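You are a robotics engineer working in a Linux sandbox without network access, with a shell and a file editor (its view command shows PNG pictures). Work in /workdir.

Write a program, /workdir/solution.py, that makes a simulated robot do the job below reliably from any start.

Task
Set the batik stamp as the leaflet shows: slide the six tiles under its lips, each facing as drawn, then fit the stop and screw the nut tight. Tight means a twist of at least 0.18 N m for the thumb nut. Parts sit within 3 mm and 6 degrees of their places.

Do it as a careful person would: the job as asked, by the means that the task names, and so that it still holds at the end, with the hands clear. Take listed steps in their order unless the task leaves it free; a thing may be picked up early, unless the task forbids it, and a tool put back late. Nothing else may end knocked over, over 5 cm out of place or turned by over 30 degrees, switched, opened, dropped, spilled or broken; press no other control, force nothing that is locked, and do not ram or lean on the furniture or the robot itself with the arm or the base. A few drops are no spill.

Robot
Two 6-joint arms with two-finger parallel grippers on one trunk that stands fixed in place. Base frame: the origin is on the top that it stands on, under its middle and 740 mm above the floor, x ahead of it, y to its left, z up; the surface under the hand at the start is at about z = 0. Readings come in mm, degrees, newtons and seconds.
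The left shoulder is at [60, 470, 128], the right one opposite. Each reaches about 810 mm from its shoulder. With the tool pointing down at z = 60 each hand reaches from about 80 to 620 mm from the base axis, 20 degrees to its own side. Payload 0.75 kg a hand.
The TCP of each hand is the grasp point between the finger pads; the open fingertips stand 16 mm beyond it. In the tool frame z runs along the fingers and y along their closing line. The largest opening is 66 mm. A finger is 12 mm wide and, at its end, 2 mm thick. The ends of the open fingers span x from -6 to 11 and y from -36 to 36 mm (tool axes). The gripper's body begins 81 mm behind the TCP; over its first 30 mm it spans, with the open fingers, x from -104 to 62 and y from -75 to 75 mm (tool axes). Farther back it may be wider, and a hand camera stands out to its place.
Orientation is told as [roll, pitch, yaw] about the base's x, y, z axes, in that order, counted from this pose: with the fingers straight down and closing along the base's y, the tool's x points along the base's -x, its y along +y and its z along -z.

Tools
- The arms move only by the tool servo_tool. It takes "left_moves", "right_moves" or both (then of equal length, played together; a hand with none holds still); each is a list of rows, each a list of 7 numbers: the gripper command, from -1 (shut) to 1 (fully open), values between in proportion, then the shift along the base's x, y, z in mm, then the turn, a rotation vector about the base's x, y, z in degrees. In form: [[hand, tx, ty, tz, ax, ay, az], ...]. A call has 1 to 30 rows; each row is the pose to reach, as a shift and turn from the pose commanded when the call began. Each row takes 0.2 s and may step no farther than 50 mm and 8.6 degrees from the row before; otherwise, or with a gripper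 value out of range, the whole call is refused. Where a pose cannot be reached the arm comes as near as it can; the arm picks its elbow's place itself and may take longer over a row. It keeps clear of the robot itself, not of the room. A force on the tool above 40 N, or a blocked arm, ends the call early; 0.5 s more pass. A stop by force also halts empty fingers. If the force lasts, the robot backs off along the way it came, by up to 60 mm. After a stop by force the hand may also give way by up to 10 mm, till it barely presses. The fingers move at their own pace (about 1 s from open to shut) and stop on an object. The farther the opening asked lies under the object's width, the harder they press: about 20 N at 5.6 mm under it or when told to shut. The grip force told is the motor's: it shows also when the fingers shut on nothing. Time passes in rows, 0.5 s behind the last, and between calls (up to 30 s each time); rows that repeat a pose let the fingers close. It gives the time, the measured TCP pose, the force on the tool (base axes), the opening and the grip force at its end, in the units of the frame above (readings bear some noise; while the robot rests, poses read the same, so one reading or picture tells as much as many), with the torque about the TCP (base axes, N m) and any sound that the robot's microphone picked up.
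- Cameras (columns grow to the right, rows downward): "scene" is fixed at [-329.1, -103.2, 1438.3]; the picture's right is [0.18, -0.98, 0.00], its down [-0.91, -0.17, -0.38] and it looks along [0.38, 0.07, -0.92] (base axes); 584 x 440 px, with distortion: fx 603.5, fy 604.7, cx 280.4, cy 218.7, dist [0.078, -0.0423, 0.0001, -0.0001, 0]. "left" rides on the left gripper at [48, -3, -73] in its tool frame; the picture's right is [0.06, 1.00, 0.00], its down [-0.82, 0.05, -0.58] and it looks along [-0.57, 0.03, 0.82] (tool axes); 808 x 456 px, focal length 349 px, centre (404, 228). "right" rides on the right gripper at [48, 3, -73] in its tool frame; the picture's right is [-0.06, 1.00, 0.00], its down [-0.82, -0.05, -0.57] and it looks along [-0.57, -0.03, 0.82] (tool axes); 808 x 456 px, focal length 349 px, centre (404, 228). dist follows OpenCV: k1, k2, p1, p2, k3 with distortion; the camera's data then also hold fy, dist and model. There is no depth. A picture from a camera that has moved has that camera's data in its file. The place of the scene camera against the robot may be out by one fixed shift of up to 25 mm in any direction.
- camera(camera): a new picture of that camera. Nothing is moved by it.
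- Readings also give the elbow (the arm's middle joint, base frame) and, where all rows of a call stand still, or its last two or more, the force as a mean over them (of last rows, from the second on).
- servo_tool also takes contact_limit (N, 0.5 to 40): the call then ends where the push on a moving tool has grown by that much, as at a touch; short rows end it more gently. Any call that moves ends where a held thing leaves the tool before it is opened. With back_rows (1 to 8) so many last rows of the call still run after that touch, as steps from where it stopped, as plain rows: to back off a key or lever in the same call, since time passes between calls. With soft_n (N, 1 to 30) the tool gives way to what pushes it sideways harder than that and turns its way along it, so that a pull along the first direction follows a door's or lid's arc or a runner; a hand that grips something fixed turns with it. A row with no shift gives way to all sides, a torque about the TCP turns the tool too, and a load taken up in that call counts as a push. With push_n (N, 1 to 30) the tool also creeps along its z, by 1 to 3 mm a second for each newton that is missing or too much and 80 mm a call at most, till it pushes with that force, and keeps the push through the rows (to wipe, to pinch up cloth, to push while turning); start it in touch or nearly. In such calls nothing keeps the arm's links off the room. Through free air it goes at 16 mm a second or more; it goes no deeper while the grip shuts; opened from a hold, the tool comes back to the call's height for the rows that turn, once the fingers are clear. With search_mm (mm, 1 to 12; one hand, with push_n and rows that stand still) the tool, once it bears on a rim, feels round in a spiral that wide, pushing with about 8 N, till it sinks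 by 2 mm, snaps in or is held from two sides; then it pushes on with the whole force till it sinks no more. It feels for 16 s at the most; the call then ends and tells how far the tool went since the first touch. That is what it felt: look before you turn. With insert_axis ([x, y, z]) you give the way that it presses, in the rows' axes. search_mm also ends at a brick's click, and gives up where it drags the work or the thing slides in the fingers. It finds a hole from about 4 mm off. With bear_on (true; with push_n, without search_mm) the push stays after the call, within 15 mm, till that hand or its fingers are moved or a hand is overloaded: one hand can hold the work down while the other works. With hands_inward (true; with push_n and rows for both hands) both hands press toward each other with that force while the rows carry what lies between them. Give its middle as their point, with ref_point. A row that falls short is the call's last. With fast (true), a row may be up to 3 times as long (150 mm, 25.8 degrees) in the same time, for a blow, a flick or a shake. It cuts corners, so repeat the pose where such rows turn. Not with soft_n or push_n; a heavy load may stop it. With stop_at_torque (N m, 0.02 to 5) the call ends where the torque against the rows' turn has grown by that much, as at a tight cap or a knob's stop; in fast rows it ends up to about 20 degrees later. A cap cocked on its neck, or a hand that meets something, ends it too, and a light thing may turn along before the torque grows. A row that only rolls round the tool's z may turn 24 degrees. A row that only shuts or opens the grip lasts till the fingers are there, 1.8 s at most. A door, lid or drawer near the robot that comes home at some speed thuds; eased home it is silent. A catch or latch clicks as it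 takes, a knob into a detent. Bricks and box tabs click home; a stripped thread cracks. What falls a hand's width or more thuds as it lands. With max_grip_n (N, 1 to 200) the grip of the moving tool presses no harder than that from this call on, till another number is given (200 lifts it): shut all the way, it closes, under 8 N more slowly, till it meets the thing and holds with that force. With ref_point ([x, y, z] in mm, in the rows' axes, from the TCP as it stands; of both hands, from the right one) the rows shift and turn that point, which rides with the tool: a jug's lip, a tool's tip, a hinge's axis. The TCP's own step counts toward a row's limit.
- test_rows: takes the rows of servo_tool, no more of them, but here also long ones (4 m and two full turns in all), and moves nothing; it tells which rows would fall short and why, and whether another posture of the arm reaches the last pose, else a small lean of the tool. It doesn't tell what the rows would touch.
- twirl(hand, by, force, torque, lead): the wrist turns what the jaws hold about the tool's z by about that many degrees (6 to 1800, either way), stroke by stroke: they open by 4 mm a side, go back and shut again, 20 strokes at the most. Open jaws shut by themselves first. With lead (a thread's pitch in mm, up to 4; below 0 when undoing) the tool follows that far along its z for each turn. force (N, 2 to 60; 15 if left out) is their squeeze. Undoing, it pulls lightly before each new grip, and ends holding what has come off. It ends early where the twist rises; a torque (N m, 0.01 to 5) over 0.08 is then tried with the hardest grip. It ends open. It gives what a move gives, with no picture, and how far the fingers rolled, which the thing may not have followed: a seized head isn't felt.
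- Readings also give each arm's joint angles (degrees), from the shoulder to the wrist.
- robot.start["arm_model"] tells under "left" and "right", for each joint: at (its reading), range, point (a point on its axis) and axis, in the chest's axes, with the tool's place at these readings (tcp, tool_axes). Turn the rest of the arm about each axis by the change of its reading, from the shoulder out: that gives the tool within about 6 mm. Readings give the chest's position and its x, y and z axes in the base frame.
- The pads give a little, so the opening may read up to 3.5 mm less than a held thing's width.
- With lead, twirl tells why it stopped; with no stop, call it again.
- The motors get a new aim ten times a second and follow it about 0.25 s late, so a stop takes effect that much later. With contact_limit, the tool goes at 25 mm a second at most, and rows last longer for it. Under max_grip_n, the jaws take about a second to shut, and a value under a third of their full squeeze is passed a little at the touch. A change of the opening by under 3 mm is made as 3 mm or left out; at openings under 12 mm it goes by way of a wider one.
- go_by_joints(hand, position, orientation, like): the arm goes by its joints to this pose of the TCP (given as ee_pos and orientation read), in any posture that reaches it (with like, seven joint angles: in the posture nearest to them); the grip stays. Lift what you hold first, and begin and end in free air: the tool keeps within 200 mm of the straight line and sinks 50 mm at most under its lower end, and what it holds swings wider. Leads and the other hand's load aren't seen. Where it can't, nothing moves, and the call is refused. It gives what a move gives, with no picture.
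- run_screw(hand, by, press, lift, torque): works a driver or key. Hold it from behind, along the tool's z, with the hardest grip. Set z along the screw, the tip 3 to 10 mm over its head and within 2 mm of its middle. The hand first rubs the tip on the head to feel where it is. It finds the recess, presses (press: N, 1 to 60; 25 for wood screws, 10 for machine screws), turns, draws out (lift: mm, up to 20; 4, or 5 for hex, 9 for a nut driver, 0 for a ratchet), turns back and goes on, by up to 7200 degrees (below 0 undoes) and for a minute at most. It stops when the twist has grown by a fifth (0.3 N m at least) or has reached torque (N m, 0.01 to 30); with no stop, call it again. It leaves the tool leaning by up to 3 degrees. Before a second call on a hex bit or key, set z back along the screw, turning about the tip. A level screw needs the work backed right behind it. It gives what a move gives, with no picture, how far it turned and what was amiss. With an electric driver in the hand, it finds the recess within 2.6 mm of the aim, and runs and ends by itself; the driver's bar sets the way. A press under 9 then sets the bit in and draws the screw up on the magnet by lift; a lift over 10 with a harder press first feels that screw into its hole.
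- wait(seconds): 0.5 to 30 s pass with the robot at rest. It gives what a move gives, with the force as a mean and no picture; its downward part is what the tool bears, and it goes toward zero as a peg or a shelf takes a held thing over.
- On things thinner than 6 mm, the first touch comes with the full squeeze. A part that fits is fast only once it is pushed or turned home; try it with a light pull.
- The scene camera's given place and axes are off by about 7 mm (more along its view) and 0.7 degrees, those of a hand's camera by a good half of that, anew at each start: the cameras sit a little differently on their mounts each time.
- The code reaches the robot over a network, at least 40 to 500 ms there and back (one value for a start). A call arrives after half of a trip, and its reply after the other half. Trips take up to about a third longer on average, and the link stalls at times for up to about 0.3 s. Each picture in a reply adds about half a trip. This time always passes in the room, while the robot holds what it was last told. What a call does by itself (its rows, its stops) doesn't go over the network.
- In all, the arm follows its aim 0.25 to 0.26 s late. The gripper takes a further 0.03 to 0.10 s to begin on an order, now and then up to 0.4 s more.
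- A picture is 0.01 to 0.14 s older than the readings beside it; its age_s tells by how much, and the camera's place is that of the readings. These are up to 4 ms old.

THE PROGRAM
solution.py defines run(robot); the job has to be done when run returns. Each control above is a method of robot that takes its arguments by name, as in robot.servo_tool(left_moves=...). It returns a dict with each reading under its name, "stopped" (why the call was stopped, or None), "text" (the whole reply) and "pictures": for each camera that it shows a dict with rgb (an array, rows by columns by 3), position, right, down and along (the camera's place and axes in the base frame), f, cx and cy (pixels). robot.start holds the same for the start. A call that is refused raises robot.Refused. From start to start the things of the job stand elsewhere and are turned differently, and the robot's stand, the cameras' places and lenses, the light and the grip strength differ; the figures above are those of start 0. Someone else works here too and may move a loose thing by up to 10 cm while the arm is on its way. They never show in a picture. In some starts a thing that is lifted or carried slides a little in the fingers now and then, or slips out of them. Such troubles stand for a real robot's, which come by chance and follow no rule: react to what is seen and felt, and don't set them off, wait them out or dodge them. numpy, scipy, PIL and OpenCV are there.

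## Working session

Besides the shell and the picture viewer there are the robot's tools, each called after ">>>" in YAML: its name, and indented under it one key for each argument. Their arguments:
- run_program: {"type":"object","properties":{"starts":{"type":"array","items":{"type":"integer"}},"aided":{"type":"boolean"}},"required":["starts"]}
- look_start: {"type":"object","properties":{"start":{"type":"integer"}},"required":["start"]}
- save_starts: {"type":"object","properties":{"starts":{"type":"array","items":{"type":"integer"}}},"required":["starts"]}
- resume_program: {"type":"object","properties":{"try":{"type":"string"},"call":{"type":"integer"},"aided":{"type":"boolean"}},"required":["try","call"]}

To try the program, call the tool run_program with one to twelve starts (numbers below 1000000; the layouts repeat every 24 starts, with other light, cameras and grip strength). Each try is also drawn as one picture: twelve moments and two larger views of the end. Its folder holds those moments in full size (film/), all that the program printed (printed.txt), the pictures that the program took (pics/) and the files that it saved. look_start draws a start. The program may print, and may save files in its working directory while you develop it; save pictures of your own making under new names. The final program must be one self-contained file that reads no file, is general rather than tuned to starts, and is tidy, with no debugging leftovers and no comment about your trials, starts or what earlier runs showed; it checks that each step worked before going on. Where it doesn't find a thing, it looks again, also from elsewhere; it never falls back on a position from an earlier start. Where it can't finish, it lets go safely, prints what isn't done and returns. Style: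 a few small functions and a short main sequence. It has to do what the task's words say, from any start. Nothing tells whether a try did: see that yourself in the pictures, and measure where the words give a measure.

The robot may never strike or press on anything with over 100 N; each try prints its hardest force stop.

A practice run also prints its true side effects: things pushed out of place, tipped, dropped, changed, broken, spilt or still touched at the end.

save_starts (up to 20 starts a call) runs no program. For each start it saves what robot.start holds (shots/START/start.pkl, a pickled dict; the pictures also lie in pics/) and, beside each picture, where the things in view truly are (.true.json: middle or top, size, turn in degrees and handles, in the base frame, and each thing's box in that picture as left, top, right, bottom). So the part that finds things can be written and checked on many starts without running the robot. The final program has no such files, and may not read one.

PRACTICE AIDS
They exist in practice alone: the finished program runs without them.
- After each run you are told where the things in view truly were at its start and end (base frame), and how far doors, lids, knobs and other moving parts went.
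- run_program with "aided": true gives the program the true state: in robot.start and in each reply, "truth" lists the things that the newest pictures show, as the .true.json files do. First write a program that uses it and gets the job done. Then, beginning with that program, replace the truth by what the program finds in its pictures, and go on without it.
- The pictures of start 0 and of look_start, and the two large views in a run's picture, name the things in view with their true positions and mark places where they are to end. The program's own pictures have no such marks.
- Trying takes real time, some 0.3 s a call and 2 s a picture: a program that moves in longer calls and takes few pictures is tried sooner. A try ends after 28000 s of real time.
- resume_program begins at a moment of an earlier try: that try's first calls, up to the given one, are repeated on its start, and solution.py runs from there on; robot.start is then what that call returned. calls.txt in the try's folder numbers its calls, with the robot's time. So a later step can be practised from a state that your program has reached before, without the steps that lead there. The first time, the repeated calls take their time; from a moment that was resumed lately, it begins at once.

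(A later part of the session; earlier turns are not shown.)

```bash
cd /workdir && ls && wc -l src/*.py dev/*.py && cat src/a_geom.py src/b_shapes.py
```

```text
build.py
cams.pkl
crop.py
dev
fobs.pkl
layouts.pkl
lib.py
mont.py
old
pics
runs
scams.pkl
shots
show.py
sim.py
solution.py
src
start0
t1.py
t2.py
t3.py
t4.py
t5.py
t6.py
v
  105 src/a_geom.py
  139 src/b_shapes.py
  165 src/c_view.py
  128 src/d_arm.py
   96 src/e_bench.py
  136 src/f_plan.py
  167 src/g_look.py
  122 src/h_job.py
   19 dev/survey.py
   59 dev/trace.py
 1136 total
"""Sets the batik stamp: six tiles under the lips, then the stop, then the thumb nut.

The hand cameras measure the stamp, the fingers and each part by fitting their outlines. These
measurements also calibrate the arms. Lengths are in mm, poses are 4 x 4 matrices.
"""
import functools
import itertools
from dataclasses import dataclass, replace

import cv2
import numpy as np
from numpy.linalg import inv, norm
from scipy.spatial.transform import Rotation

# Heights over the table and places along the stamp, from its middle toward the stud.
FLOOR, RAIL_TOP, STUD_TOP = 67.0, 71.0, 87.0
END_WALL, SEAT, ENTRY, STUD = -117.0, 48.0, 83.0, 105.0
TILE, HOLE = 30.0, 12.0
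SHOULDER = {"left": np.array([60.0, 470.0, 128.0]), "right": np.array([60.0, -470.0, 128.0])}
UPPER_ARM, CRANK, FOREARM, HAND, TIP = np.hypot(60, 300), np.arctan2(60, 300), 300.0, 199.8, 16.0
LIMITS = np.array([[-170, -100, 24, -170, 13, -173], [170, 68, 172, 170, 121, 173]])


class Failed(Exception):
    """A step did not work."""


# ---------------------------------------------------------------- poses and kinematics

def shift(x=0.0, y=0.0, z=0.0):
    pose = np.eye(4)
    pose[:3, 3] = x, y, z
    return pose


def turn(axis, degrees):
    pose = np.eye(4)
    i, j = {"x": (1, 2), "y": (2, 0), "z": (0, 1)}[axis]
    c, s = np.cos(np.radians(degrees)), np.sin(np.radians(degrees))
    pose[i, i], pose[i, j], pose[j, i], pose[j, j] = c, -s, s, c
    return pose


def flat(x, y, yaw, z=0.0):
    return shift(x, y, z) @ turn("z", yaw)


def yaw_of(pose):
    return np.degrees(np.arctan2(pose[1, 0], pose[0, 0]))


def apply(pose, points):
    return np.asarray(points, float) @ pose[:3, :3].T + pose[:3, 3]


def as_pose(step):
    """The pose of a shift and a rotation vector in degrees."""
    pose = shift(*step[:3])
    pose[:3, :3] = cv2.Rodrigues(np.radians(step[3:]))[0]
    return pose


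def as_step(pose):
    return np.r_[pose[:3, 3], Rotation.from_matrix(pose[:3, :3]).as_rotvec(degrees=True)]


DOWN = turn("y", 180)


def links(side, q):
    """The elbow's, the wrist's and the tool's pose at joint angles q."""
    upper = shift(*SHOULDER[side]) @ turn("z", q[0]) @ turn("y", q[1])
    elbow = upper @ shift(UPPER_ARM * np.sin(CRANK), 0, UPPER_ARM * np.cos(CRANK)) @ turn("y", q[2])
    wrist = elbow @ shift(z=FOREARM) @ turn("z", q[3]) @ turn("y", q[4])
    return elbow, wrist, wrist @ turn("z", q[5]) @ shift(z=HAND)


def forward(side, q):
    return links(side, q)[2]


def inverse(side, pose):
    """The joint angles, elbow up, that give a tool pose; NaN where it is out of reach."""
    wrist = apply(pose, (0, 0, -HAND)) - SHOULDER[side]
    far = norm(wrist)
    if not 60 < far < UPPER_ARM + FOREARM:
        return np.full(6, np.nan)
    waist = np.arctan2(wrist[1], wrist[0])
    lift = np.arccos((UPPER_ARM**2 + far**2 - FOREARM**2) / (2 * UPPER_ARM * far))
    bend = np.arccos((UPPER_ARM**2 + FOREARM**2 - far**2) / (2 * UPPER_ARM * FOREARM))
    q = np.degrees([waist, np.arctan2(norm(wrist[:2]), wrist[2]) - lift - CRANK, np.pi - bend + CRANK])
    m = (turn("z", q[0]) @ turn("y", q[1] + q[2])).T @ pose
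    return np.r_[q, np.degrees([np.arctan2(m[1, 2], m[0, 2]), np.arccos(np.clip(m[2, 2], -1, 1)),
                                np.arctan2(m[2, 1], -m[2, 0])])]


def within_limits(q, margin=0.0):
    return (q > LIMITS[0] + margin).all() and (q < LIMITS[1] - margin).all()


def slopes(function, x, step=1e-3):
    """The Jacobian of a function at x."""
    here = function(x)
    return np.array([function(x + step * unit) - here for unit in np.eye(len(x))]).T / step


# ---------------------------------------------------------------- models of the things

UP = np.array([0.0, 0.0, 1.0])
# Weights of red, green and blue that are larger on the thing than next to it.
BRASS, COPPER, RED, BLACK = (0, 1, -1), (1, 0, -1), (1, -1, 0), (-0.33, -0.33, -0.33)


class Shape:
    """Samples along edges. One shows where its own face looks at the camera and the other doesn't."""

    def __init__(self, rows):
        self.points, self.along, self.own, self.other, self.colour = np.array(rows, float).swapaxes(0, 1)
        self.black = (self.colour == BLACK).all()


def edge(a, b, colour, own=UP, other=None, pitch=1.5):
    """The samples from a to b, with the own face on their left."""
    a, b = np.array(a, float), np.array(b, float)
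    length = norm(b - a)
    count = max(1, int(length / pitch))
    other = -np.asarray(own) if other is None else other
    return [(a + (b - a) * (i + 1) / (count + 1), (b - a) / length, own, other, colour) for i in range(count)]


def twin_edges(a, b, *how):
    """An edge and its mirror image across y = 0."""
    return edge(a, b, *how) + edge(np.multiply(b, (1, -1, 1)), np.multiply(a, (1, -1, 1)), *how)


def ring(corners, z, colour, pitch=1.5):
    """The rim of a level face whose corners run anticlockwise."""
    return [row for a, b in zip(corners, np.roll(corners, -1, 0))
            for row in edge((*a, z), (*b, z), colour, pitch=pitch)]


def prism(corners, low, high, colour, pitch=1.5):
    """The silhouette of an upright convex prism."""
    rows, after = [], np.roll(corners, -1, 0)
    faces = [np.r_[b[1] - a[1], a[0] - b[0], 0] for a, b in zip(corners, after)]
    for i, (a, b) in enumerate(zip(corners, after)):
        for start, end, own, other in (((*a, high), (*b, high), UP, faces[i]),
                                       ((*a, low), (*b, low), faces[i], -UP),
                                       ((*a, high), (*a, low), faces[i], faces[i - 1])):
            rows += edge(start, end, colour, own, other, pitch) + edge(end, start, colour, other, own, pitch)
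    return rows


def oblong(x, y, cut=0.0):
    corners = [(x, y - cut), (x - cut, y), (cut - x, y), (-x, y - cut)] if cut else [(x, y), (-x, y)]
    return corners + [(-a, -b) for a, b in corners]


def oval(x, a, b, yaw=0, count=14):
    angles = np.linspace(0, 2 * np.pi, count, endpoint=False)
    a, b = np.array([a, b]) / np.cos(np.pi / count)
    return apply(turn("z", yaw), np.c_[x + a * np.cos(angles), b * np.sin(angles), 0 * angles])[:, :2]


def stamp_shape():
    """The brass end wall, rails and lips, and the stud."""
    rows = ring([(END_WALL, -26), (END_WALL, 26), (-125, 26), (-125, -26)], 75, BRASS, 2)
    rail = [(68, 21.1, RAIL_TOP), (125, 21.1, RAIL_TOP), (125, 26, RAIL_TOP), (68, 26, RAIL_TOP)]
    lip = [(-114, 15.4, 73.2), (60.1, 15.4, 73.2), (64.1, 16.6, 73.2), (64.1, 21, 73.2)]
    for a, b in (*zip(rail, rail[1:]), *zip(lip, lip[1:]), ((63, 26, 73.2), (-114, 26, 73.2))):
        rows += twin_edges(a, b, BRASS, UP, -UP, 0.7 if norm(np.subtract(a, b)) < 9 else 2.5)
    return Shape(rows)


def finger_shape():
    """The ends of the fully open fingers, in the tool's frame."""
    lines = [((-1.6, 33, TIP), (-6.9, 33.5, -10)), ((8.4, 33, TIP), (-1.6, 33, TIP)), ((11.1, 43.7, 0), (8.4, 34, TIP))]
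    return Shape([row for a, b in lines for row in twin_edges(a, b, BLACK, -UP)])


def tile_shape(paint, rims):
    """A painted block with a raised copper design."""
    design = [row for rim in rims for row in ring(np.array(rim), 29, COPPER, 1.0)]
    return Shape(prism(oblong(14.65, 14.65), 3, 26, paint) + design)


@dataclass(frozen=True, eq=False)
class Kind:
    """A kind of part: how it looks and how it is gripped."""
    name: str
    shape: Shape
    colour: tuple                   # hue, its range, least saturation, greatest value; none for black
    alike: int = 360                # the turn after which it is the same again
    half: tuple = (15, 20, 14.5)    # half sizes
    width: float = 30               # between the fingers
    grip_at: float = 12             # height of the fingertips over its foot


FISH_RIM = [*np.roll(oval(3.5, 9.5, 6.8, count=20), 9, 0)[:-1], (-13, 8), (-10.5, 0), (-13, -8)]
SHOOT_RIMS = [[(0, 13.3), (-12.2, -12), (12.2, -12)], [(0, 1.8), (4.3, -7), (-4.3, -7)]]
PETALS = [oval(8.3, 4.7, 3.1, yaw, 10) for yaw in range(0, 360, 60)]
STOP_RIMS = prism(oblong(28.7, 19.7, 2), 0, 10, RED) + ring(oval(HOLE, 3.5, 3.5, count=20)[::-1], 10, RED)
SHOOT = Kind("shoot tile", tile_shape((-1, 1, 0), SHOOT_RIMS), (130, 45, 0.2, 170))
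FLOWER = Kind("flower tile", tile_shape((0, -1, 1), PETALS), (275, 28, 0.25, 170), 180)
FISH = Kind("fish tile", tile_shape((-1, 0, 1), [FISH_RIM]), (225, 18, 0.35, 140))
STOP = Kind("stop", Shape(STOP_RIMS), (0, 10, 0.55, 400), 360, (29, 20, 5), 40, 4)
NUT = Kind("nut", Shape(prism(oval(0, 12.5, 12.5, count=48), 0, 13, BLACK)), (), 30, (13, 13, 6.5), 26, 3)
KINDS = (NUT, FLOWER, SHOOT, FISH, STOP)
STAMP, FINGERS = stamp_shape(), finger_shape()
# The leaflet's design from the closed end on: each tile with its turn against the stamp, whose
# x runs toward the stud. A fish looks along its own x, a shoot points along its own y.
DESIGN = [(SHOOT, 0), (FLOWER, 0), (FISH, 0), (FISH, 180), (FLOWER, 0), (SHOOT, 180)]
LEAFLET_FACE, LEAFLET_BACK = shift(y=-96) @ turn("x", 62.5), shift(y=96) @ turn("x", 102)


def stamp_probes():
    """Points (x, y, z, weight) on the stamp's orange top and around it."""
    along = [(x, y, 70, 1 if abs(y) < 20 else -1) for x in range(-120, 121, 20) for y in (-38, -18, 0, 18, 38)]
    return np.array(along + [(x, y, 70, -2) for x in (-135, 135) for y in (-18, 0, 18)], float)


def leaflet_probes():
    """Points (x, y, z, weight) on the leaflet's three rows of pictures and on the paper between."""
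    spans = [(220, -195, -120), (220, -60, 200), (133, -195, 75), (133, 110, 165),
             (50, -195, -145), (50, -60, 35), (50, 65, 195)]
    rows = [(u, v, 0, 1) for v, a, b in spans for u in np.linspace(a, b, (b - a) // 18 + 1)]
    rows += [(u, v, 0, -0.65) for v in (12, 92, 168, 252) for u in range(-190, 200, 20)]
    rows = np.array(rows + [(u, v, 0, -2) for u, v in ((-118, 50), (50, 50), (195, 133), (-100, 220))])
    return np.c_[apply(LEAFLET_FACE, rows[:, :3]), rows[:, 3]]


@functools.cache
def hand_points(gap):
    """Points on the fingers, the gripper's body and the camera, in the tool's frame."""
    levels = np.array([(16, -2, 9, 2), (0, -7, 12, 11), (-40, -22, 28, 25), (-80, -30, 30, 25)], float)
    points = []
    for z in (16, 8, 0, -10, -20, -30, -42, -55, -68):
        back, front, thick = (np.interp(-z, -levels[:, 0], column) for column in levels.T[1:])
        points += [(x, s * (gap / 2 + y), z) for x in np.linspace(back, front, 3) for y in (0, thick) for s in (-1, 1)]
    points += itertools.product((-30, 0, 30), np.linspace(-75, 75, 7), (-81, -105))
    points += itertools.product((40, 62), (-12, 12), (-65, -95))
    points += itertools.product((-115, -88, -60), (-25, 0, 25), (-95, -135))
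    points += itertools.product((-30, 30), (-30, 30), (-130, -160, -190))
    return np.array(points, float)
```

```bash
cd /workdir && cat src/c_view.py src/d_arm.py
```

```text
# ---------------------------------------------------------------- pictures

@dataclass
class Fit:
    """A thing's pose in the camera, how well its outline matched and the pose's information matrix."""
    pose: np.ndarray
    matched: int
    share: float
    info: np.ndarray


class View:
    """A picture, balanced so that the grey of the table is 150, with its camera's model."""

    def __init__(self, picture):
        rgb = picture["rgb"].astype(np.float32)
        some = rgb[::5, ::5].reshape(-1, 3)
        top = some.max(1)
        pale = some[(top > 70) & (top < 253) & (some.min(1) > 0.7 * top)]
        grey = np.median(pale, 0) if len(pale) > 50 else np.full(3, 150.0)
        self.rgb = cv2.GaussianBlur(rgb * (150 / grey).astype(np.float32), (0, 0), 0.7)
        self.hue, self.sat, self.value = cv2.split(cv2.cvtColor(self.rgb, cv2.COLOR_RGB2HSV))
        black = ((self.value < 92) & ((self.sat - 0.12) * self.value < 4)).astype(np.uint8)
        self.black = cv2.morphologyEx(black, cv2.MORPH_OPEN, np.ones((5, 5), np.uint8))
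        self.covered = cv2.dilate(self.black, np.ones((7, 7), np.uint8))
        self.focal = np.array([picture["f"], picture.get("fy", picture["f"])])
        self.centre = np.array([picture["cx"], picture["cy"]]) - 0.5
        self.k1, self.k2 = picture.get("dist", (0, 0))[:2]
        self.pose = shift(*picture["position"])
        axes = np.array([picture["right"], picture["down"], picture["along"]]).T
        self.pose[:3, :3] = Rotation.from_matrix(axes).as_matrix()

    def bulge(self, rays):
        square = np.minimum((rays**2).sum(-1, keepdims=True), 1.0)
        return 1 + self.k1 * square + self.k2 * square**2

    def pixels(self, points):
        """Where points, given in the camera's frame, are in the picture."""
        rays = points[..., :2] / np.maximum(points[..., 2:], 1.0)
        return rays * self.bulge(rays) * self.focal + self.centre

    def where(self, points):
        """Where points, given in the base frame, are in the picture."""
        return self.pixels(apply(inv(self.pose), points))

    def on_level(self, pixels, z):
        """The points at height z that these pixels show."""
        rays = (np.asarray(pixels, float) - self.centre) / self.focal
        rays = rays / self.bulge(rays / self.bulge(rays))
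        rays = np.concatenate([rays, np.ones_like(rays[..., :1])], -1) @ self.pose[:3, :3].T
        return self.pose[:3, 3] + rays * (z - self.pose[2, 3]) / np.minimum(rays[..., 2:], -1e-3)

    def lookup(self, image, pixels, outside=0):
        column, row = np.moveaxis(np.rint(pixels).astype(int), -1, 0)
        height, width = image.shape[:2]
        inside = (column > 2) & (column < width - 3) & (row > 2) & (row < height - 3)
        return np.where(inside, image[row * inside, column * inside], outside)

    def in_sight(self, shape, pose, blockers):
        """The samples of a shape's outline that the camera can see at this pose."""
        eye = inv(pose)[:3, 3] - shape.points
        seen = ((eye * shape.own).sum(1) > 0) & ((eye * shape.other).sum(1) < 0)
        points = apply(pose, shape.points)
        cover = self.covered * (not shape.black)
        seen &= (points[:, 2] > 20) & (self.lookup(cover, self.pixels(points), 1) == 0)
        return np.flatnonzero(seen & ~hidden(np.zeros(3), points, blockers))

    def edges(self, shape, chosen, pose, reach):
        """For each chosen sample the best edge within reach pixels: its place, normal and validity."""
        here = self.pixels(apply(pose, shape.points[chosen]))
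        along = self.pixels(apply(pose, shape.points[chosen] + 0.1 * shape.along[chosen])) - here
        along /= norm(along, axis=1, keepdims=True) + 1e-9
        out = np.c_[-along[:, 1], along[:, 0]]
        steps = np.arange(-reach - 1, reach + 1.01, 0.5)
        grid = here[:, None] + steps[None, :, None] * out[:, None]
        colours = sum(cv2.remap(self.rgb, (grid + k * along[:, None]).astype(np.float32), None,
                                cv2.INTER_LINEAR, borderMode=cv2.BORDER_REPLICATE) for k in (-1, 0, 1))
        profile = (colours * shape.colour[chosen, None]).sum(2) / 3
        drop, steps = profile[:, :-2] - profile[:, 2:], steps[1:-1]
        peaks = (drop[:, 1:-1] >= drop[:, :-2]) & (drop[:, 1:-1] > drop[:, 2:])
        score = drop[:, 1:-1] * peaks * np.exp(-0.5 * (steps[1:-1] / reach) ** 2)
        best = score.argmax(1) + 1
        a, b, c = (drop[np.arange(len(best)), best + k] for k in (-1, 0, 1))
        found = here + out * (steps[best] + 0.25 * (a - c) / np.minimum(a - 2 * b + c, -1e-6))[:, None]
        return found, out, score.max(1) > 3.5

    def fit(self, shape, guess, spread, reaches=(10, 6, 4, 3, 2, 2), blockers=()):
        """Fits a shape's outline from a guess that is good to spread (mm and degrees, own axes)."""
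        pose, prior = guess, np.diag(1 / np.square(np.asarray(spread, float)))
        for reach in reaches:
            chosen = self.in_sight(shape, pose, blockers)
            if len(chosen) < 8:
                return Fit(guess, 0, 0.0, np.zeros((6, 6)))
            found, out, valid = self.edges(shape, chosen, pose, reach)
            points, found, out = shape.points[chosen][valid], found[valid], out[valid]
            for _ in range(3):
                seen = apply(pose, points)
                miss = ((found - self.pixels(seen)) * out).sum(1)
                depth = np.maximum(seen[:, 2:], 1.0)
                pull = np.c_[out, -(out * seen[:, :2]).sum(1)[:, None] / depth] * self.focal[0] / depth
                pull = pull @ pose[:3, :3]
                slope = np.c_[pull, np.radians(np.cross(points, pull))]
                weight = (2.0 / reach / (1 + (4 * miss / reach) ** 2)) ** 2
                info = slope.T @ (slope * weight[:, None])
                step = slope.T @ (weight * miss) - prior @ as_step(inv(guess) @ pose)
                pose = pose @ as_pose(np.linalg.solve(info + prior, step))
        matched = int((abs(miss) < 0.9).sum())
        return Fit(pose, matched, matched / len(chosen), info)

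    def best_fit(self, shape, guesses, spread, reaches=(16, 10, 6, 4, 3, 2, 2), blockers=()):
        fits = [self.fit(shape, guess, spread, reaches, blockers) for guess in guesses]
        return max(fits, key=lambda fit: fit.matched * fit.share)

    def locate(self, probes, mask, cell=5, rim=50):
        """The standing pose at which weighted probes best cover a mask, and how well they do."""
        grid = np.moveaxis(np.mgrid[-550:900:cell, -700:700:cell], 0, -1)
        mask = cv2.GaussianBlur(mask.astype(np.float32), (0, 0), 1.0)
        maps = {z: self.lookup(mask, self.where(np.dstack([grid, np.full(grid.shape[:2], z)])))
                for z in set(probes[:, 2])}
        found = []
        for yaw in range(0, 360, 2):
            cells = np.rint(apply(turn("z", yaw), probes[:, :3])[:, :2] / cell).astype(int)
            score = sum(weight * maps[z][rim + i:i - rim, rim + j:j - rim]
                        for (i, j), (z, weight) in zip(cells, probes[:, 2:].tolist()))
            i, j = np.unravel_index(score.argmax(), score.shape)
            found.append((flat(*grid[rim + i, rim + j], yaw), score[i, j] / np.maximum(probes[:, 3], 0).sum()))
        return max(found, key=lambda pair: pair[1])

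    def orange(self):
        r, g, b = np.moveaxis(self.rgb, -1, 0)
        return (b < 0.55 * r) & (g > 0.38 * r) & (g < 0.9 * r) & (r > 50)

    def printed(self):
        return (self.sat > 0.22) & (self.black == 0)

    def blobs(self, kind):
        """Where there are patches of this kind's colour and about its size, and how vague each is."""
        mask = self.black
        if kind.colour:
            hue, hue_range, least, brightest = kind.colour
            near = abs((self.hue - hue + 180) % 360 - 180) < hue_range
            mask = (near & (self.sat > least) & (self.value < brightest) & (self.black == 0)).astype(np.uint8)
            mask = cv2.morphologyEx(mask, cv2.MORPH_CLOSE, np.ones((5, 5), np.uint8))
        for outline in cv2.findContours(mask, cv2.RETR_EXTERNAL, cv2.CHAIN_APPROX_NONE)[0]:
            centre, sides, _ = cv2.minAreaRect(outline)
            spot = self.on_level(centre, 1.2 * kind.half[2])
            depth = apply(inv(self.pose), spot)[2]
            sides = (np.array(sides) + 1) * depth / self.focal[0] / kind.width
            if 0 < depth < 720 and sides.min() > 0.55 and 0.8 < sides.max() < 2.2:
                cut_off = kind.colour and self.lookup(self.covered, outline[:, 0], 1).mean() > 0.12
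                yield spot, max(300, norm(spot - self.pose[:3, 3])) + 300 * bool(cut_off)


def hidden(eye, points, boxes):
    """Which sight lines from the eye to the points pass through one of the boxes (pose, half sizes)."""
    blocked = np.zeros(len(points), bool)
    for pose, half in boxes:
        start = apply(inv(pose), eye)
        way = apply(inv(pose), points) - start
        way[abs(way) < 1e-6] = 1e-6
        a, b = (-np.asarray(half) - start) / way, (np.asarray(half) - start) / way
        enter, leave = np.minimum(a, b).max(-1), np.maximum(a, b).min(-1)
        blocked |= (enter < leave) & (enter < 1) & (leave > 0)
    return blocked

# ---------------------------------------------------------------- the arms

# By friction a joint moves only once its aim leads it by about this many degrees.
PLAY = np.array([0.2, 0.8, 0.4, 0.2, 0.35, 0.25])
# The sets of joints for a small correction, those that move most finely first.
JOINT_SETS = sorted((list(joints) for count in range(1, 7) for joints in itertools.combinations(range(6), count)),
                    key=lambda joints: np.array([4, 9, 6, 1.5, 2, 1])[joints].sum())


def between(side, a, b, mm=42):
    """Joint postures from a to b, close enough to be rows."""
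    poses = [forward(side, q) for q in np.linspace(a, b, 7)]
    steps = np.array([as_step(inv(one) @ two) for one, two in zip(poses, poses[1:])])
    count = 6 * max(norm(steps[:, :3], axis=1).max() / mm, norm(steps[:, 3:], axis=1).max() / 7.8)
    return list(np.linspace(a, b, int(count) + 2)[1:])


class Arm:
    """One arm with its calibration. It learns the lead that each joint's aim needs as it moves."""

    def __init__(self, robot, side, offsets):
        self.robot, self.side, self.offsets = robot, side, offsets
        self.take(robot.start)
        self.aim, self.sag, self.play = self.read, np.zeros(6), PLAY
        self.mount = self.told_mount = inv(self.pose) @ View(robot.start["pictures"][side]).pose
        self.jaw, self.kind, self.held = 1.0, None, None

    @property
    def q(self):
        return self.read + self.offsets

    @property
    def pose(self):
        return forward(self.side, self.q)

    def take(self, reply):
        pose = shift(*reply[self.side + "_ee_pos"])
        pose[:3, :3] = Rotation.from_euler("xyz", reply[self.side + "_orientation"], degrees=True).as_matrix()
        self.read, self.reply = inverse(self.side, pose @ DOWN), reply
        self.gap = reply[self.side + "_finger_gap"]

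    def picture(self):
        view = View(self.robot.camera(camera=self.side)["pictures"][self.side])
        self.read = inverse(self.side, view.pose @ inv(self.told_mount))
        view.pose = self.pose @ self.mount
        return view

    def send(self, aims, mm=42, **options):
        """Moves the commanded pose through these joint aims."""
        rows = [row for a, b in zip([self.aim, *aims], aims) for row in between(self.side, a, b, mm)]
        for first in range(0, len(rows), 22):
            start, moves = forward(self.side, self.aim), []
            for self.aim in rows[first:first + 22]:
                pose = forward(self.side, self.aim)
                moves.append([self.jaw, *(pose - start)[:3, 3].tolist(), *as_step(pose @ inv(start))[3:].tolist()])
            self.take(self.robot.servo_tool(**{self.side + "_moves": moves}, **options))
            if self.reply["stopped"]:
                self.aim = self.read + self.sag
                raise Failed(f"the {self.side} arm was stopped: {self.reply['stopped']}")

    def drive(self, stops, mm=42, relax=True):
        """Goes through joint postures, leading each joint the way it is to move. Gives the last ways."""
        stops, aims = [self.read] + [q - self.offsets for q in stops], []
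        for a, b in zip(stops, stops[1:]):
            way = np.sign(b - a) * (abs(b - a) > 0.02)
            aims += [q + self.sag + way * self.play for q in (a, b)]
        self.send(aims + [aims[-1]] * 2 + [stops[-1] + self.sag] * relax, mm)
        return way

    def move(self, *stops, mm=42):
        """Drives through free air and learns from how far each joint fell short."""
        small = abs(stops[-1] - [self.q, *stops][-2]) < 2
        way = self.drive(stops, mm)
        short = (stops[-1] - self.q) * np.where(small, 0.8, 1)
        lead = self.sag + way * self.play + short
        self.play = np.clip(self.play + small * way * short / 2, 0.3 * PLAY, 2 * PLAY)
        self.sag = lead - way * self.play

    def relax(self):
        """Stops pressing on whatever the hand touches."""
        self.send([self.read + self.sag])

    def settle(self, goal, tolerance, tries=8):
        """Brings the tool or what it holds to a pose, within a tolerance in that pose's axes."""
        held = np.eye(4) if self.held is None else self.held

        def miss(q):
            return as_step(inv(goal) @ forward(self.side, q) @ held) / tolerance

        for _ in range(tries):
            now, slope = miss(self.q), slopes(miss, self.q)
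            if abs(now).max() < 1:
                break
            for joints in JOINT_SETS:
                step = np.zeros(6)
                step[joints] = np.linalg.lstsq(slope[:, joints], -now, rcond=None)[0]
                if abs(now + slope @ step).max() < 0.65 and abs(step).max() < 3:
                    break
            self.move(self.q + step)
        return abs(miss(self.q)).max() < 1

    def nodded(self, q, rise):
        """The posture in which the shoulder alone has raised the tool from q."""
        out = norm(forward(self.side, q)[:2, 3] - SHOULDER[self.side][:2])
        return q - np.eye(6)[1] * np.degrees(rise / out)

    def set_gap(self, gap):
        self.jaw = float(np.clip(gap / 33 - 1, -1, 1))
        self.send([self.aim])

    def posture(self, pose):
        q = inverse(self.side, pose)
        if not within_limits(q):
            raise Failed(f"the {self.side} arm can't reach a pose")
        return q

    def aloft(self, waist, out=150):
        """A posture high over everything, with the camera looking outward."""
        return inverse(self.side, flat(*SHOULDER[self.side][:2], waist) @ shift(out, 0, 335) @ DOWN)

    def find_fingers(self, view):
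        """Corrects the camera's mount by where it sees the open fingers."""
        guesses = [inv(self.told_mount) @ shift(x, y) for x in (-8, 0, 8) for y in (-6, 0, 6)]
        fit = view.best_fit(FINGERS, guesses, (8, 8, 8, 0.01, 0.01, 0.01))
        if fit.share > 0.45:
            self.mount = inv(fit.pose)
        return fit.share > 0.45
```

```bash
cd /workdir && cat src/e_bench.py src/f_plan.py
```

```text
# ---------------------------------------------------------------- what stands on the table

@dataclass(eq=False)
class Part:
    kind: Kind
    pose: np.ndarray
    vague: float = 300    # about the distance from which it was seen

    def apart(self, point):
        return norm(self.pose[:2, 3] - point[:2])


class Bench:
    """The arms, the stamp, the leaflet and the loose parts, as far as they are known."""

    def __init__(self, robot):
        self.robot = robot
        # A Kalman filter's state: each arm's joint offsets, then the stamp's x, y and yaw.
        self.state = np.zeros(15)
        self.doubt = np.diag(np.square([1.2, 1.2, 1.5, 2.5, 2.5, 3] * 2 + [20, 20, 3]))
        self.arms = [Arm(robot, "left", self.state[:6]), Arm(robot, "right", self.state[6:12])]
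        self.leaflet, self.parts, self.tiles_set = None, [], 0

    @property
    def stamp(self):
        return flat(*self.state[12:])

    def calibrate(self, arm, fit, stamp=True):
        """Learns from a sighting of the stamp, or of a part that stands somewhere on the table."""
        own = slice(0, 6) if arm.side == "left" else slice(6, 12)

        def miss(state):
            seen = forward(arm.side, arm.read + state[own]) @ arm.mount @ fit.pose
            return as_step(inv(seen) @ (flat(*state[12:]) if stamp else flat(*seen[:2, 3], yaw_of(seen))))

        floor = (0.4, 0.4, 0.5, 0.3, 0.15, 0.1) if stamp else (99, 99, 1.5, 1, 1, 99)
        state = self.state.copy()
        for _ in range(3):
            slope = slopes(miss, state)
            noise = inv(fit.info + 1e-4 * np.eye(6)) + np.diag(np.square(floor)) + 0.01 * slope[:, own] @ slope[:, own].T
            gain = self.doubt @ slope.T @ inv(slope @ self.doubt @ slope.T + noise)
            state = self.state - gain @ (miss(state) + slope @ (self.state - state))
        self.state[:] = state
        self.doubt = self.doubt - gain @ slope @ self.doubt

    def fixtures(self):
        """The things that stand still, as boxes: pose, half sizes, radius of the upright edges."""
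        stamp, row = self.stamp, TILE * self.tiles_set / 2
        boxes = [(stamp @ shift(z=10), (139, 47, 10), 0), (stamp @ shift(z=37), (126, 28, 37), 0),
                 (stamp @ shift(STUD, 0, 77), (3, 3, 10), 3),
                 *((stamp @ shift(x, 0, 33), (27, 39, 33), 0) for x in (-110, 110)),
                 (shift(z=35), (44, 44, 35), 44), (shift(z=90) @ turn("y", -16) @ shift(z=240), (32, 32, 270), 32),
                 (self.leaflet @ LEAFLET_FACE @ shift(y=148), (220, 156, 7), 0),
                 (self.leaflet @ LEAFLET_BACK @ shift(y=135), (220, 142, 10), 0)]
        boxes += [(shift(*shoulder[:2], z), (r, r, z), r) for shoulder in SHOULDER.values() for r, z in ((62, 85), (98, 14))]
        return boxes + [(stamp @ shift(SEAT + TILE / 2 - row, 0, 82), (row, 15, 14), 0)] * (row > 0)

    def obstacles(self, but=None):
        """A function that tells how far points are from all that is on the table but one part."""
        boxes = self.fixtures()
        for part in self.parts:
            radius, height = 0.92 * norm(part.kind.half[:2]), part.kind.half[2]
            boxes += [(shift(*part.pose[:2, 3], height), (radius, radius, height), radius)] * (part is not but)
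        poses, half, radius = (np.array(column, float) for column in zip(*boxes))
        into = inv(poses)

        def distance(points):
            over = abs(points @ into[:, :3, :3].swapaxes(1, 2) + into[:, None, :3, 3]) - half[:, None]
            side = np.hypot(*np.maximum(over[..., :2] + radius[:, None, None], 0).T).T - radius[:, None]
            return np.hypot(np.maximum(side, 0), np.maximum(over[..., 2], 0)).min(0)

        return distance

    def in_the_clear(self, eye, points):
        """Which points no fixture hides from an eye."""
        return ~hidden(eye, np.array(points), [(pose, np.subtract(half, r / 5)) for pose, half, r in self.fixtures()])

    def notice(self, view):
        """Brings the list of loose parts up to date with a picture."""
        eye = view.pose[:3, 3]
        bare = cv2.erode(((view.value > 110) & (view.sat < 0.2)).astype(np.uint8), np.ones((5, 5), np.uint8))
        for part in list(self.parts):
            middle = apply(part.pose, (0, 0, part.kind.half[2]))
            if view.lookup(bare, view.where(middle)) and self.in_the_clear(eye, [middle])[0]:
                self.parts.remove(part)
        for kind in KINDS:
            for spot, vague in view.blobs(kind):
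                if -120 < spot[0] < 620 and abs(spot[1]) < 590 and self.in_the_clear(eye, [spot])[0]:
                    self.add(Part(kind, shift(*spot[:2]), vague))

    def add(self, part):
        """Lists a part, unless one at the same place was seen better."""
        same = [old for old in self.parts if old.apart(part.pose[:, 3]) < 29]
        if all(part.vague <= old.vague for old in same):
            self.parts = [old for old in self.parts if old not in same] + [part]

# ---------------------------------------------------------------- planning

HOVER, SPARE, RELAY = 42, 15, 35    # height before a grasp, spare opening, effort of a regrasp


@dataclass
class Plan:
    """An arm takes a part by a grasp to a goal: into the stamp, or to a spot for a regrasp."""
    arm: Arm
    grasp: np.ndarray
    goal: np.ndarray
    final: bool
    effort: float


def easiest(plans):
    return min(plans, key=lambda plan: plan.effort, default=Plan(None, None, None, False, np.inf))


def grasps(kind, final):
    """Tool poses in a part's frame. In the stamp the fingers have to close across the channel."""
    yaws = range(0, 360, 30 if kind is NUT else 180 if final or kind is STOP else 90)
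    tilts = (0,) if final and kind is NUT else (0, 10, -10, 20, -20) + (32, -32) * (not final)
    pads = shift(0 if kind is NUT else -3, 0, -12)
    return [shift(z=kind.grip_at + 4 + abs(tilt) / 12) @ turn("z", yaw) @ turn("y", tilt) @ DOWN @ pads
            for yaw in yaws for tilt in tilts]


def room(arm, q, gap, distance, load=()):
    """How far the arm and points that it carries stay from the obstacles in posture q."""
    elbow, wrist, tool = links(arm.side, q)
    hand = apply(tool, np.vstack([hand_points(round(gap)), *load]))
    clear = distance(np.vstack([np.linspace(elbow[:3, 3], wrist[:3, 3], 8), hand]))
    return min(clear[:8].min() - 45, clear[8:].min(), hand[:, 2].min() + 10)


def effort(arm, pose, gap, distance, lift=0):
    """How awkward it is to come down to a tool pose; infinite where that can't be done."""
    low = inverse(arm.side, pose)
    if not within_limits(low, 6):
        return np.inf
    high = inverse(arm.side, shift(z=HOVER) @ pose)
    if not within_limits(high, 4):
        return np.inf
    clear = min(room(arm, q, gap, distance) for q in (low + (high - low) * lift / HOVER, (low + high) / 2, high))
    tilt = np.degrees(np.arccos(np.clip(-pose[2, 2], -1, 1)))
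    awkward = max(0, 12 - clear) ** 2 / 2 + max(0, 55 - low[2]) + abs(low[5]) / 40 + tilt / 3
    return awkward if clear > 2 else np.inf


def ways_to_set(bench, kind, place):
    """The arms and grasps with which a part can be brought to its place in the stamp."""
    distance, plans = bench.obstacles(), []
    for arm, grasp, yaw in itertools.product(bench.arms, grasps(kind, True), range(0, 360, kind.alike)):
        goal = place @ turn("z", yaw)
        path = [goal] if kind in (STOP, NUT) else [goal, shift(SEAT - ENTRY + 6) @ goal]
        cost = max(effort(arm, bench.stamp @ at @ grasp, kind.width + SPARE, distance, 14) for at in path)
        plans += [Plan(arm, grasp, goal, True, 2 * cost)] * bool(cost < np.inf)
    return plans


def free_spots(part, arms, distance):
    """Spots on the table for a regrasp, the roomiest and easiest to reach first."""
    spots = np.mgrid[-40:540:30, -420:421:30, 9:10].reshape(3, -1).T.astype(float)
    clear = np.minimum(distance(spots), distance(spots + (0, 0, 18)))
    reach = np.array([norm(spots[:, :2] - SHOULDER[arm.side][:2], axis=1) for arm in arms]).max(0)
    merit = np.minimum(clear, 85) - 0.5 * np.maximum(reach - 530, 0) - 0.04 * norm(spots - part.pose[:3, 3], axis=1)
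    usable = (clear > 34) & (reach < 690)
    return spots[usable][np.argsort(-merit[usable]), :2]


def plan_for(bench, part, settings):
    """The easiest next move that brings a part toward its place."""
    distance = bench.obstacles(but=part)

    def taking(plans, pose):
        return [replace(plan, effort=plan.effort + effort(plan.arm, pose @ plan.grasp, part.kind.width + SPARE, distance))
                for plan in plans]

    best = easiest(taking(settings, part.pose))
    if best.effort < easiest(settings).effort + RELAY:
        return best
    any_way = [Plan(arm, grasp, None, False, RELAY) for arm in bench.arms for grasp in grasps(part.kind, False)]
    picks = sorted((plan for plan in taking(any_way, part.pose) if plan.effort < np.inf), key=lambda plan: plan.effort)
    setter = easiest(settings).arm
    if not picks or not setter:
        return best
    onward = [sorted(settings, key=lambda plan: plan.effort)[:10]]
    if all(pick.arm is not setter for pick in picks):
        onward.append([replace(plan, effort=4 * RELAY) for plan in any_way if plan.arm is setter])
    for seconds in onward:
        for count, spot in enumerate(free_spots(part, (picks[0].arm, setter), distance)[:40]):
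            for pose in (flat(*spot, yaw) for yaw in range(0, 360 if part.kind is not NUT else 30, 15)):
                second = easiest(taking(seconds, pose)).effort
                if second + picks[0].effort < best.effort:
                    first = easiest(taking(picks[:12], pose))
                    best = easiest([best, replace(first, goal=pose, effort=first.effort + second)])
            if best.effort < picks[0].effort + seconds[0].effort + 10 + 3 * count:
                return best
    return best


def raised(arm, q, height, out):
    """The posture with the tool at least so high and at most so far out from the shoulder."""
    pose = forward(arm.side, q)
    away = pose[:2, 3] - SHOULDER[arm.side][:2]
    return inverse(arm.side, shift(*away * min(0, out / norm(away) - 1), max(0, height - pose[2, 3])) @ pose)


def route(bench, arm, goal):
    """Postures that lead to a goal posture by a short way with room to spare."""
    distance, gap = bench.obstacles(), max(arm.gap, 33 * (arm.jaw + 1))
    load = [apply(arm.held @ shift(z=arm.kind.half[2]), np.multiply(corner, arm.kind.half))
            for corner in itertools.product((-1, 1), repeat=3) if arm.kind]

    def vias(q):
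        options = [raised(arm, q, *how) for how in ((0, 999), (105, 999), (150, 540), (230, 470), (335, 300))]
        return [via for via in options if within_limits(via)] + [np.r_[arm.aloft(q[0], 250)[:5], q[5]]]

    def legs(stops):
        return [q for a, b in zip([arm.q, *stops], stops) for q in between(arm.side, a, b, 22)]

    best, least = None, np.inf
    options = [[up, over, goal] for up, over in itertools.product(vias(arm.q), vias(goal))]
    for stops, path in sorted(((stops, legs(stops)) for stops in options), key=lambda pair: len(pair[1])):
        cost = len(path)
        for q in path:
            if cost < least:
                clear = room(arm, q, gap, distance, load)
                cost += max(0, 24 - clear) ** 2 / 40 + 1000 * (clear < 1.5)
        if cost < least:
            best, least = stops, cost
    if least > 3000:
        raise Failed(f"no free way for the {arm.side} arm")
    return [b for a, b in zip([arm.q, *best], best) if abs(b - a).max() > 0.01] or [goal]
```

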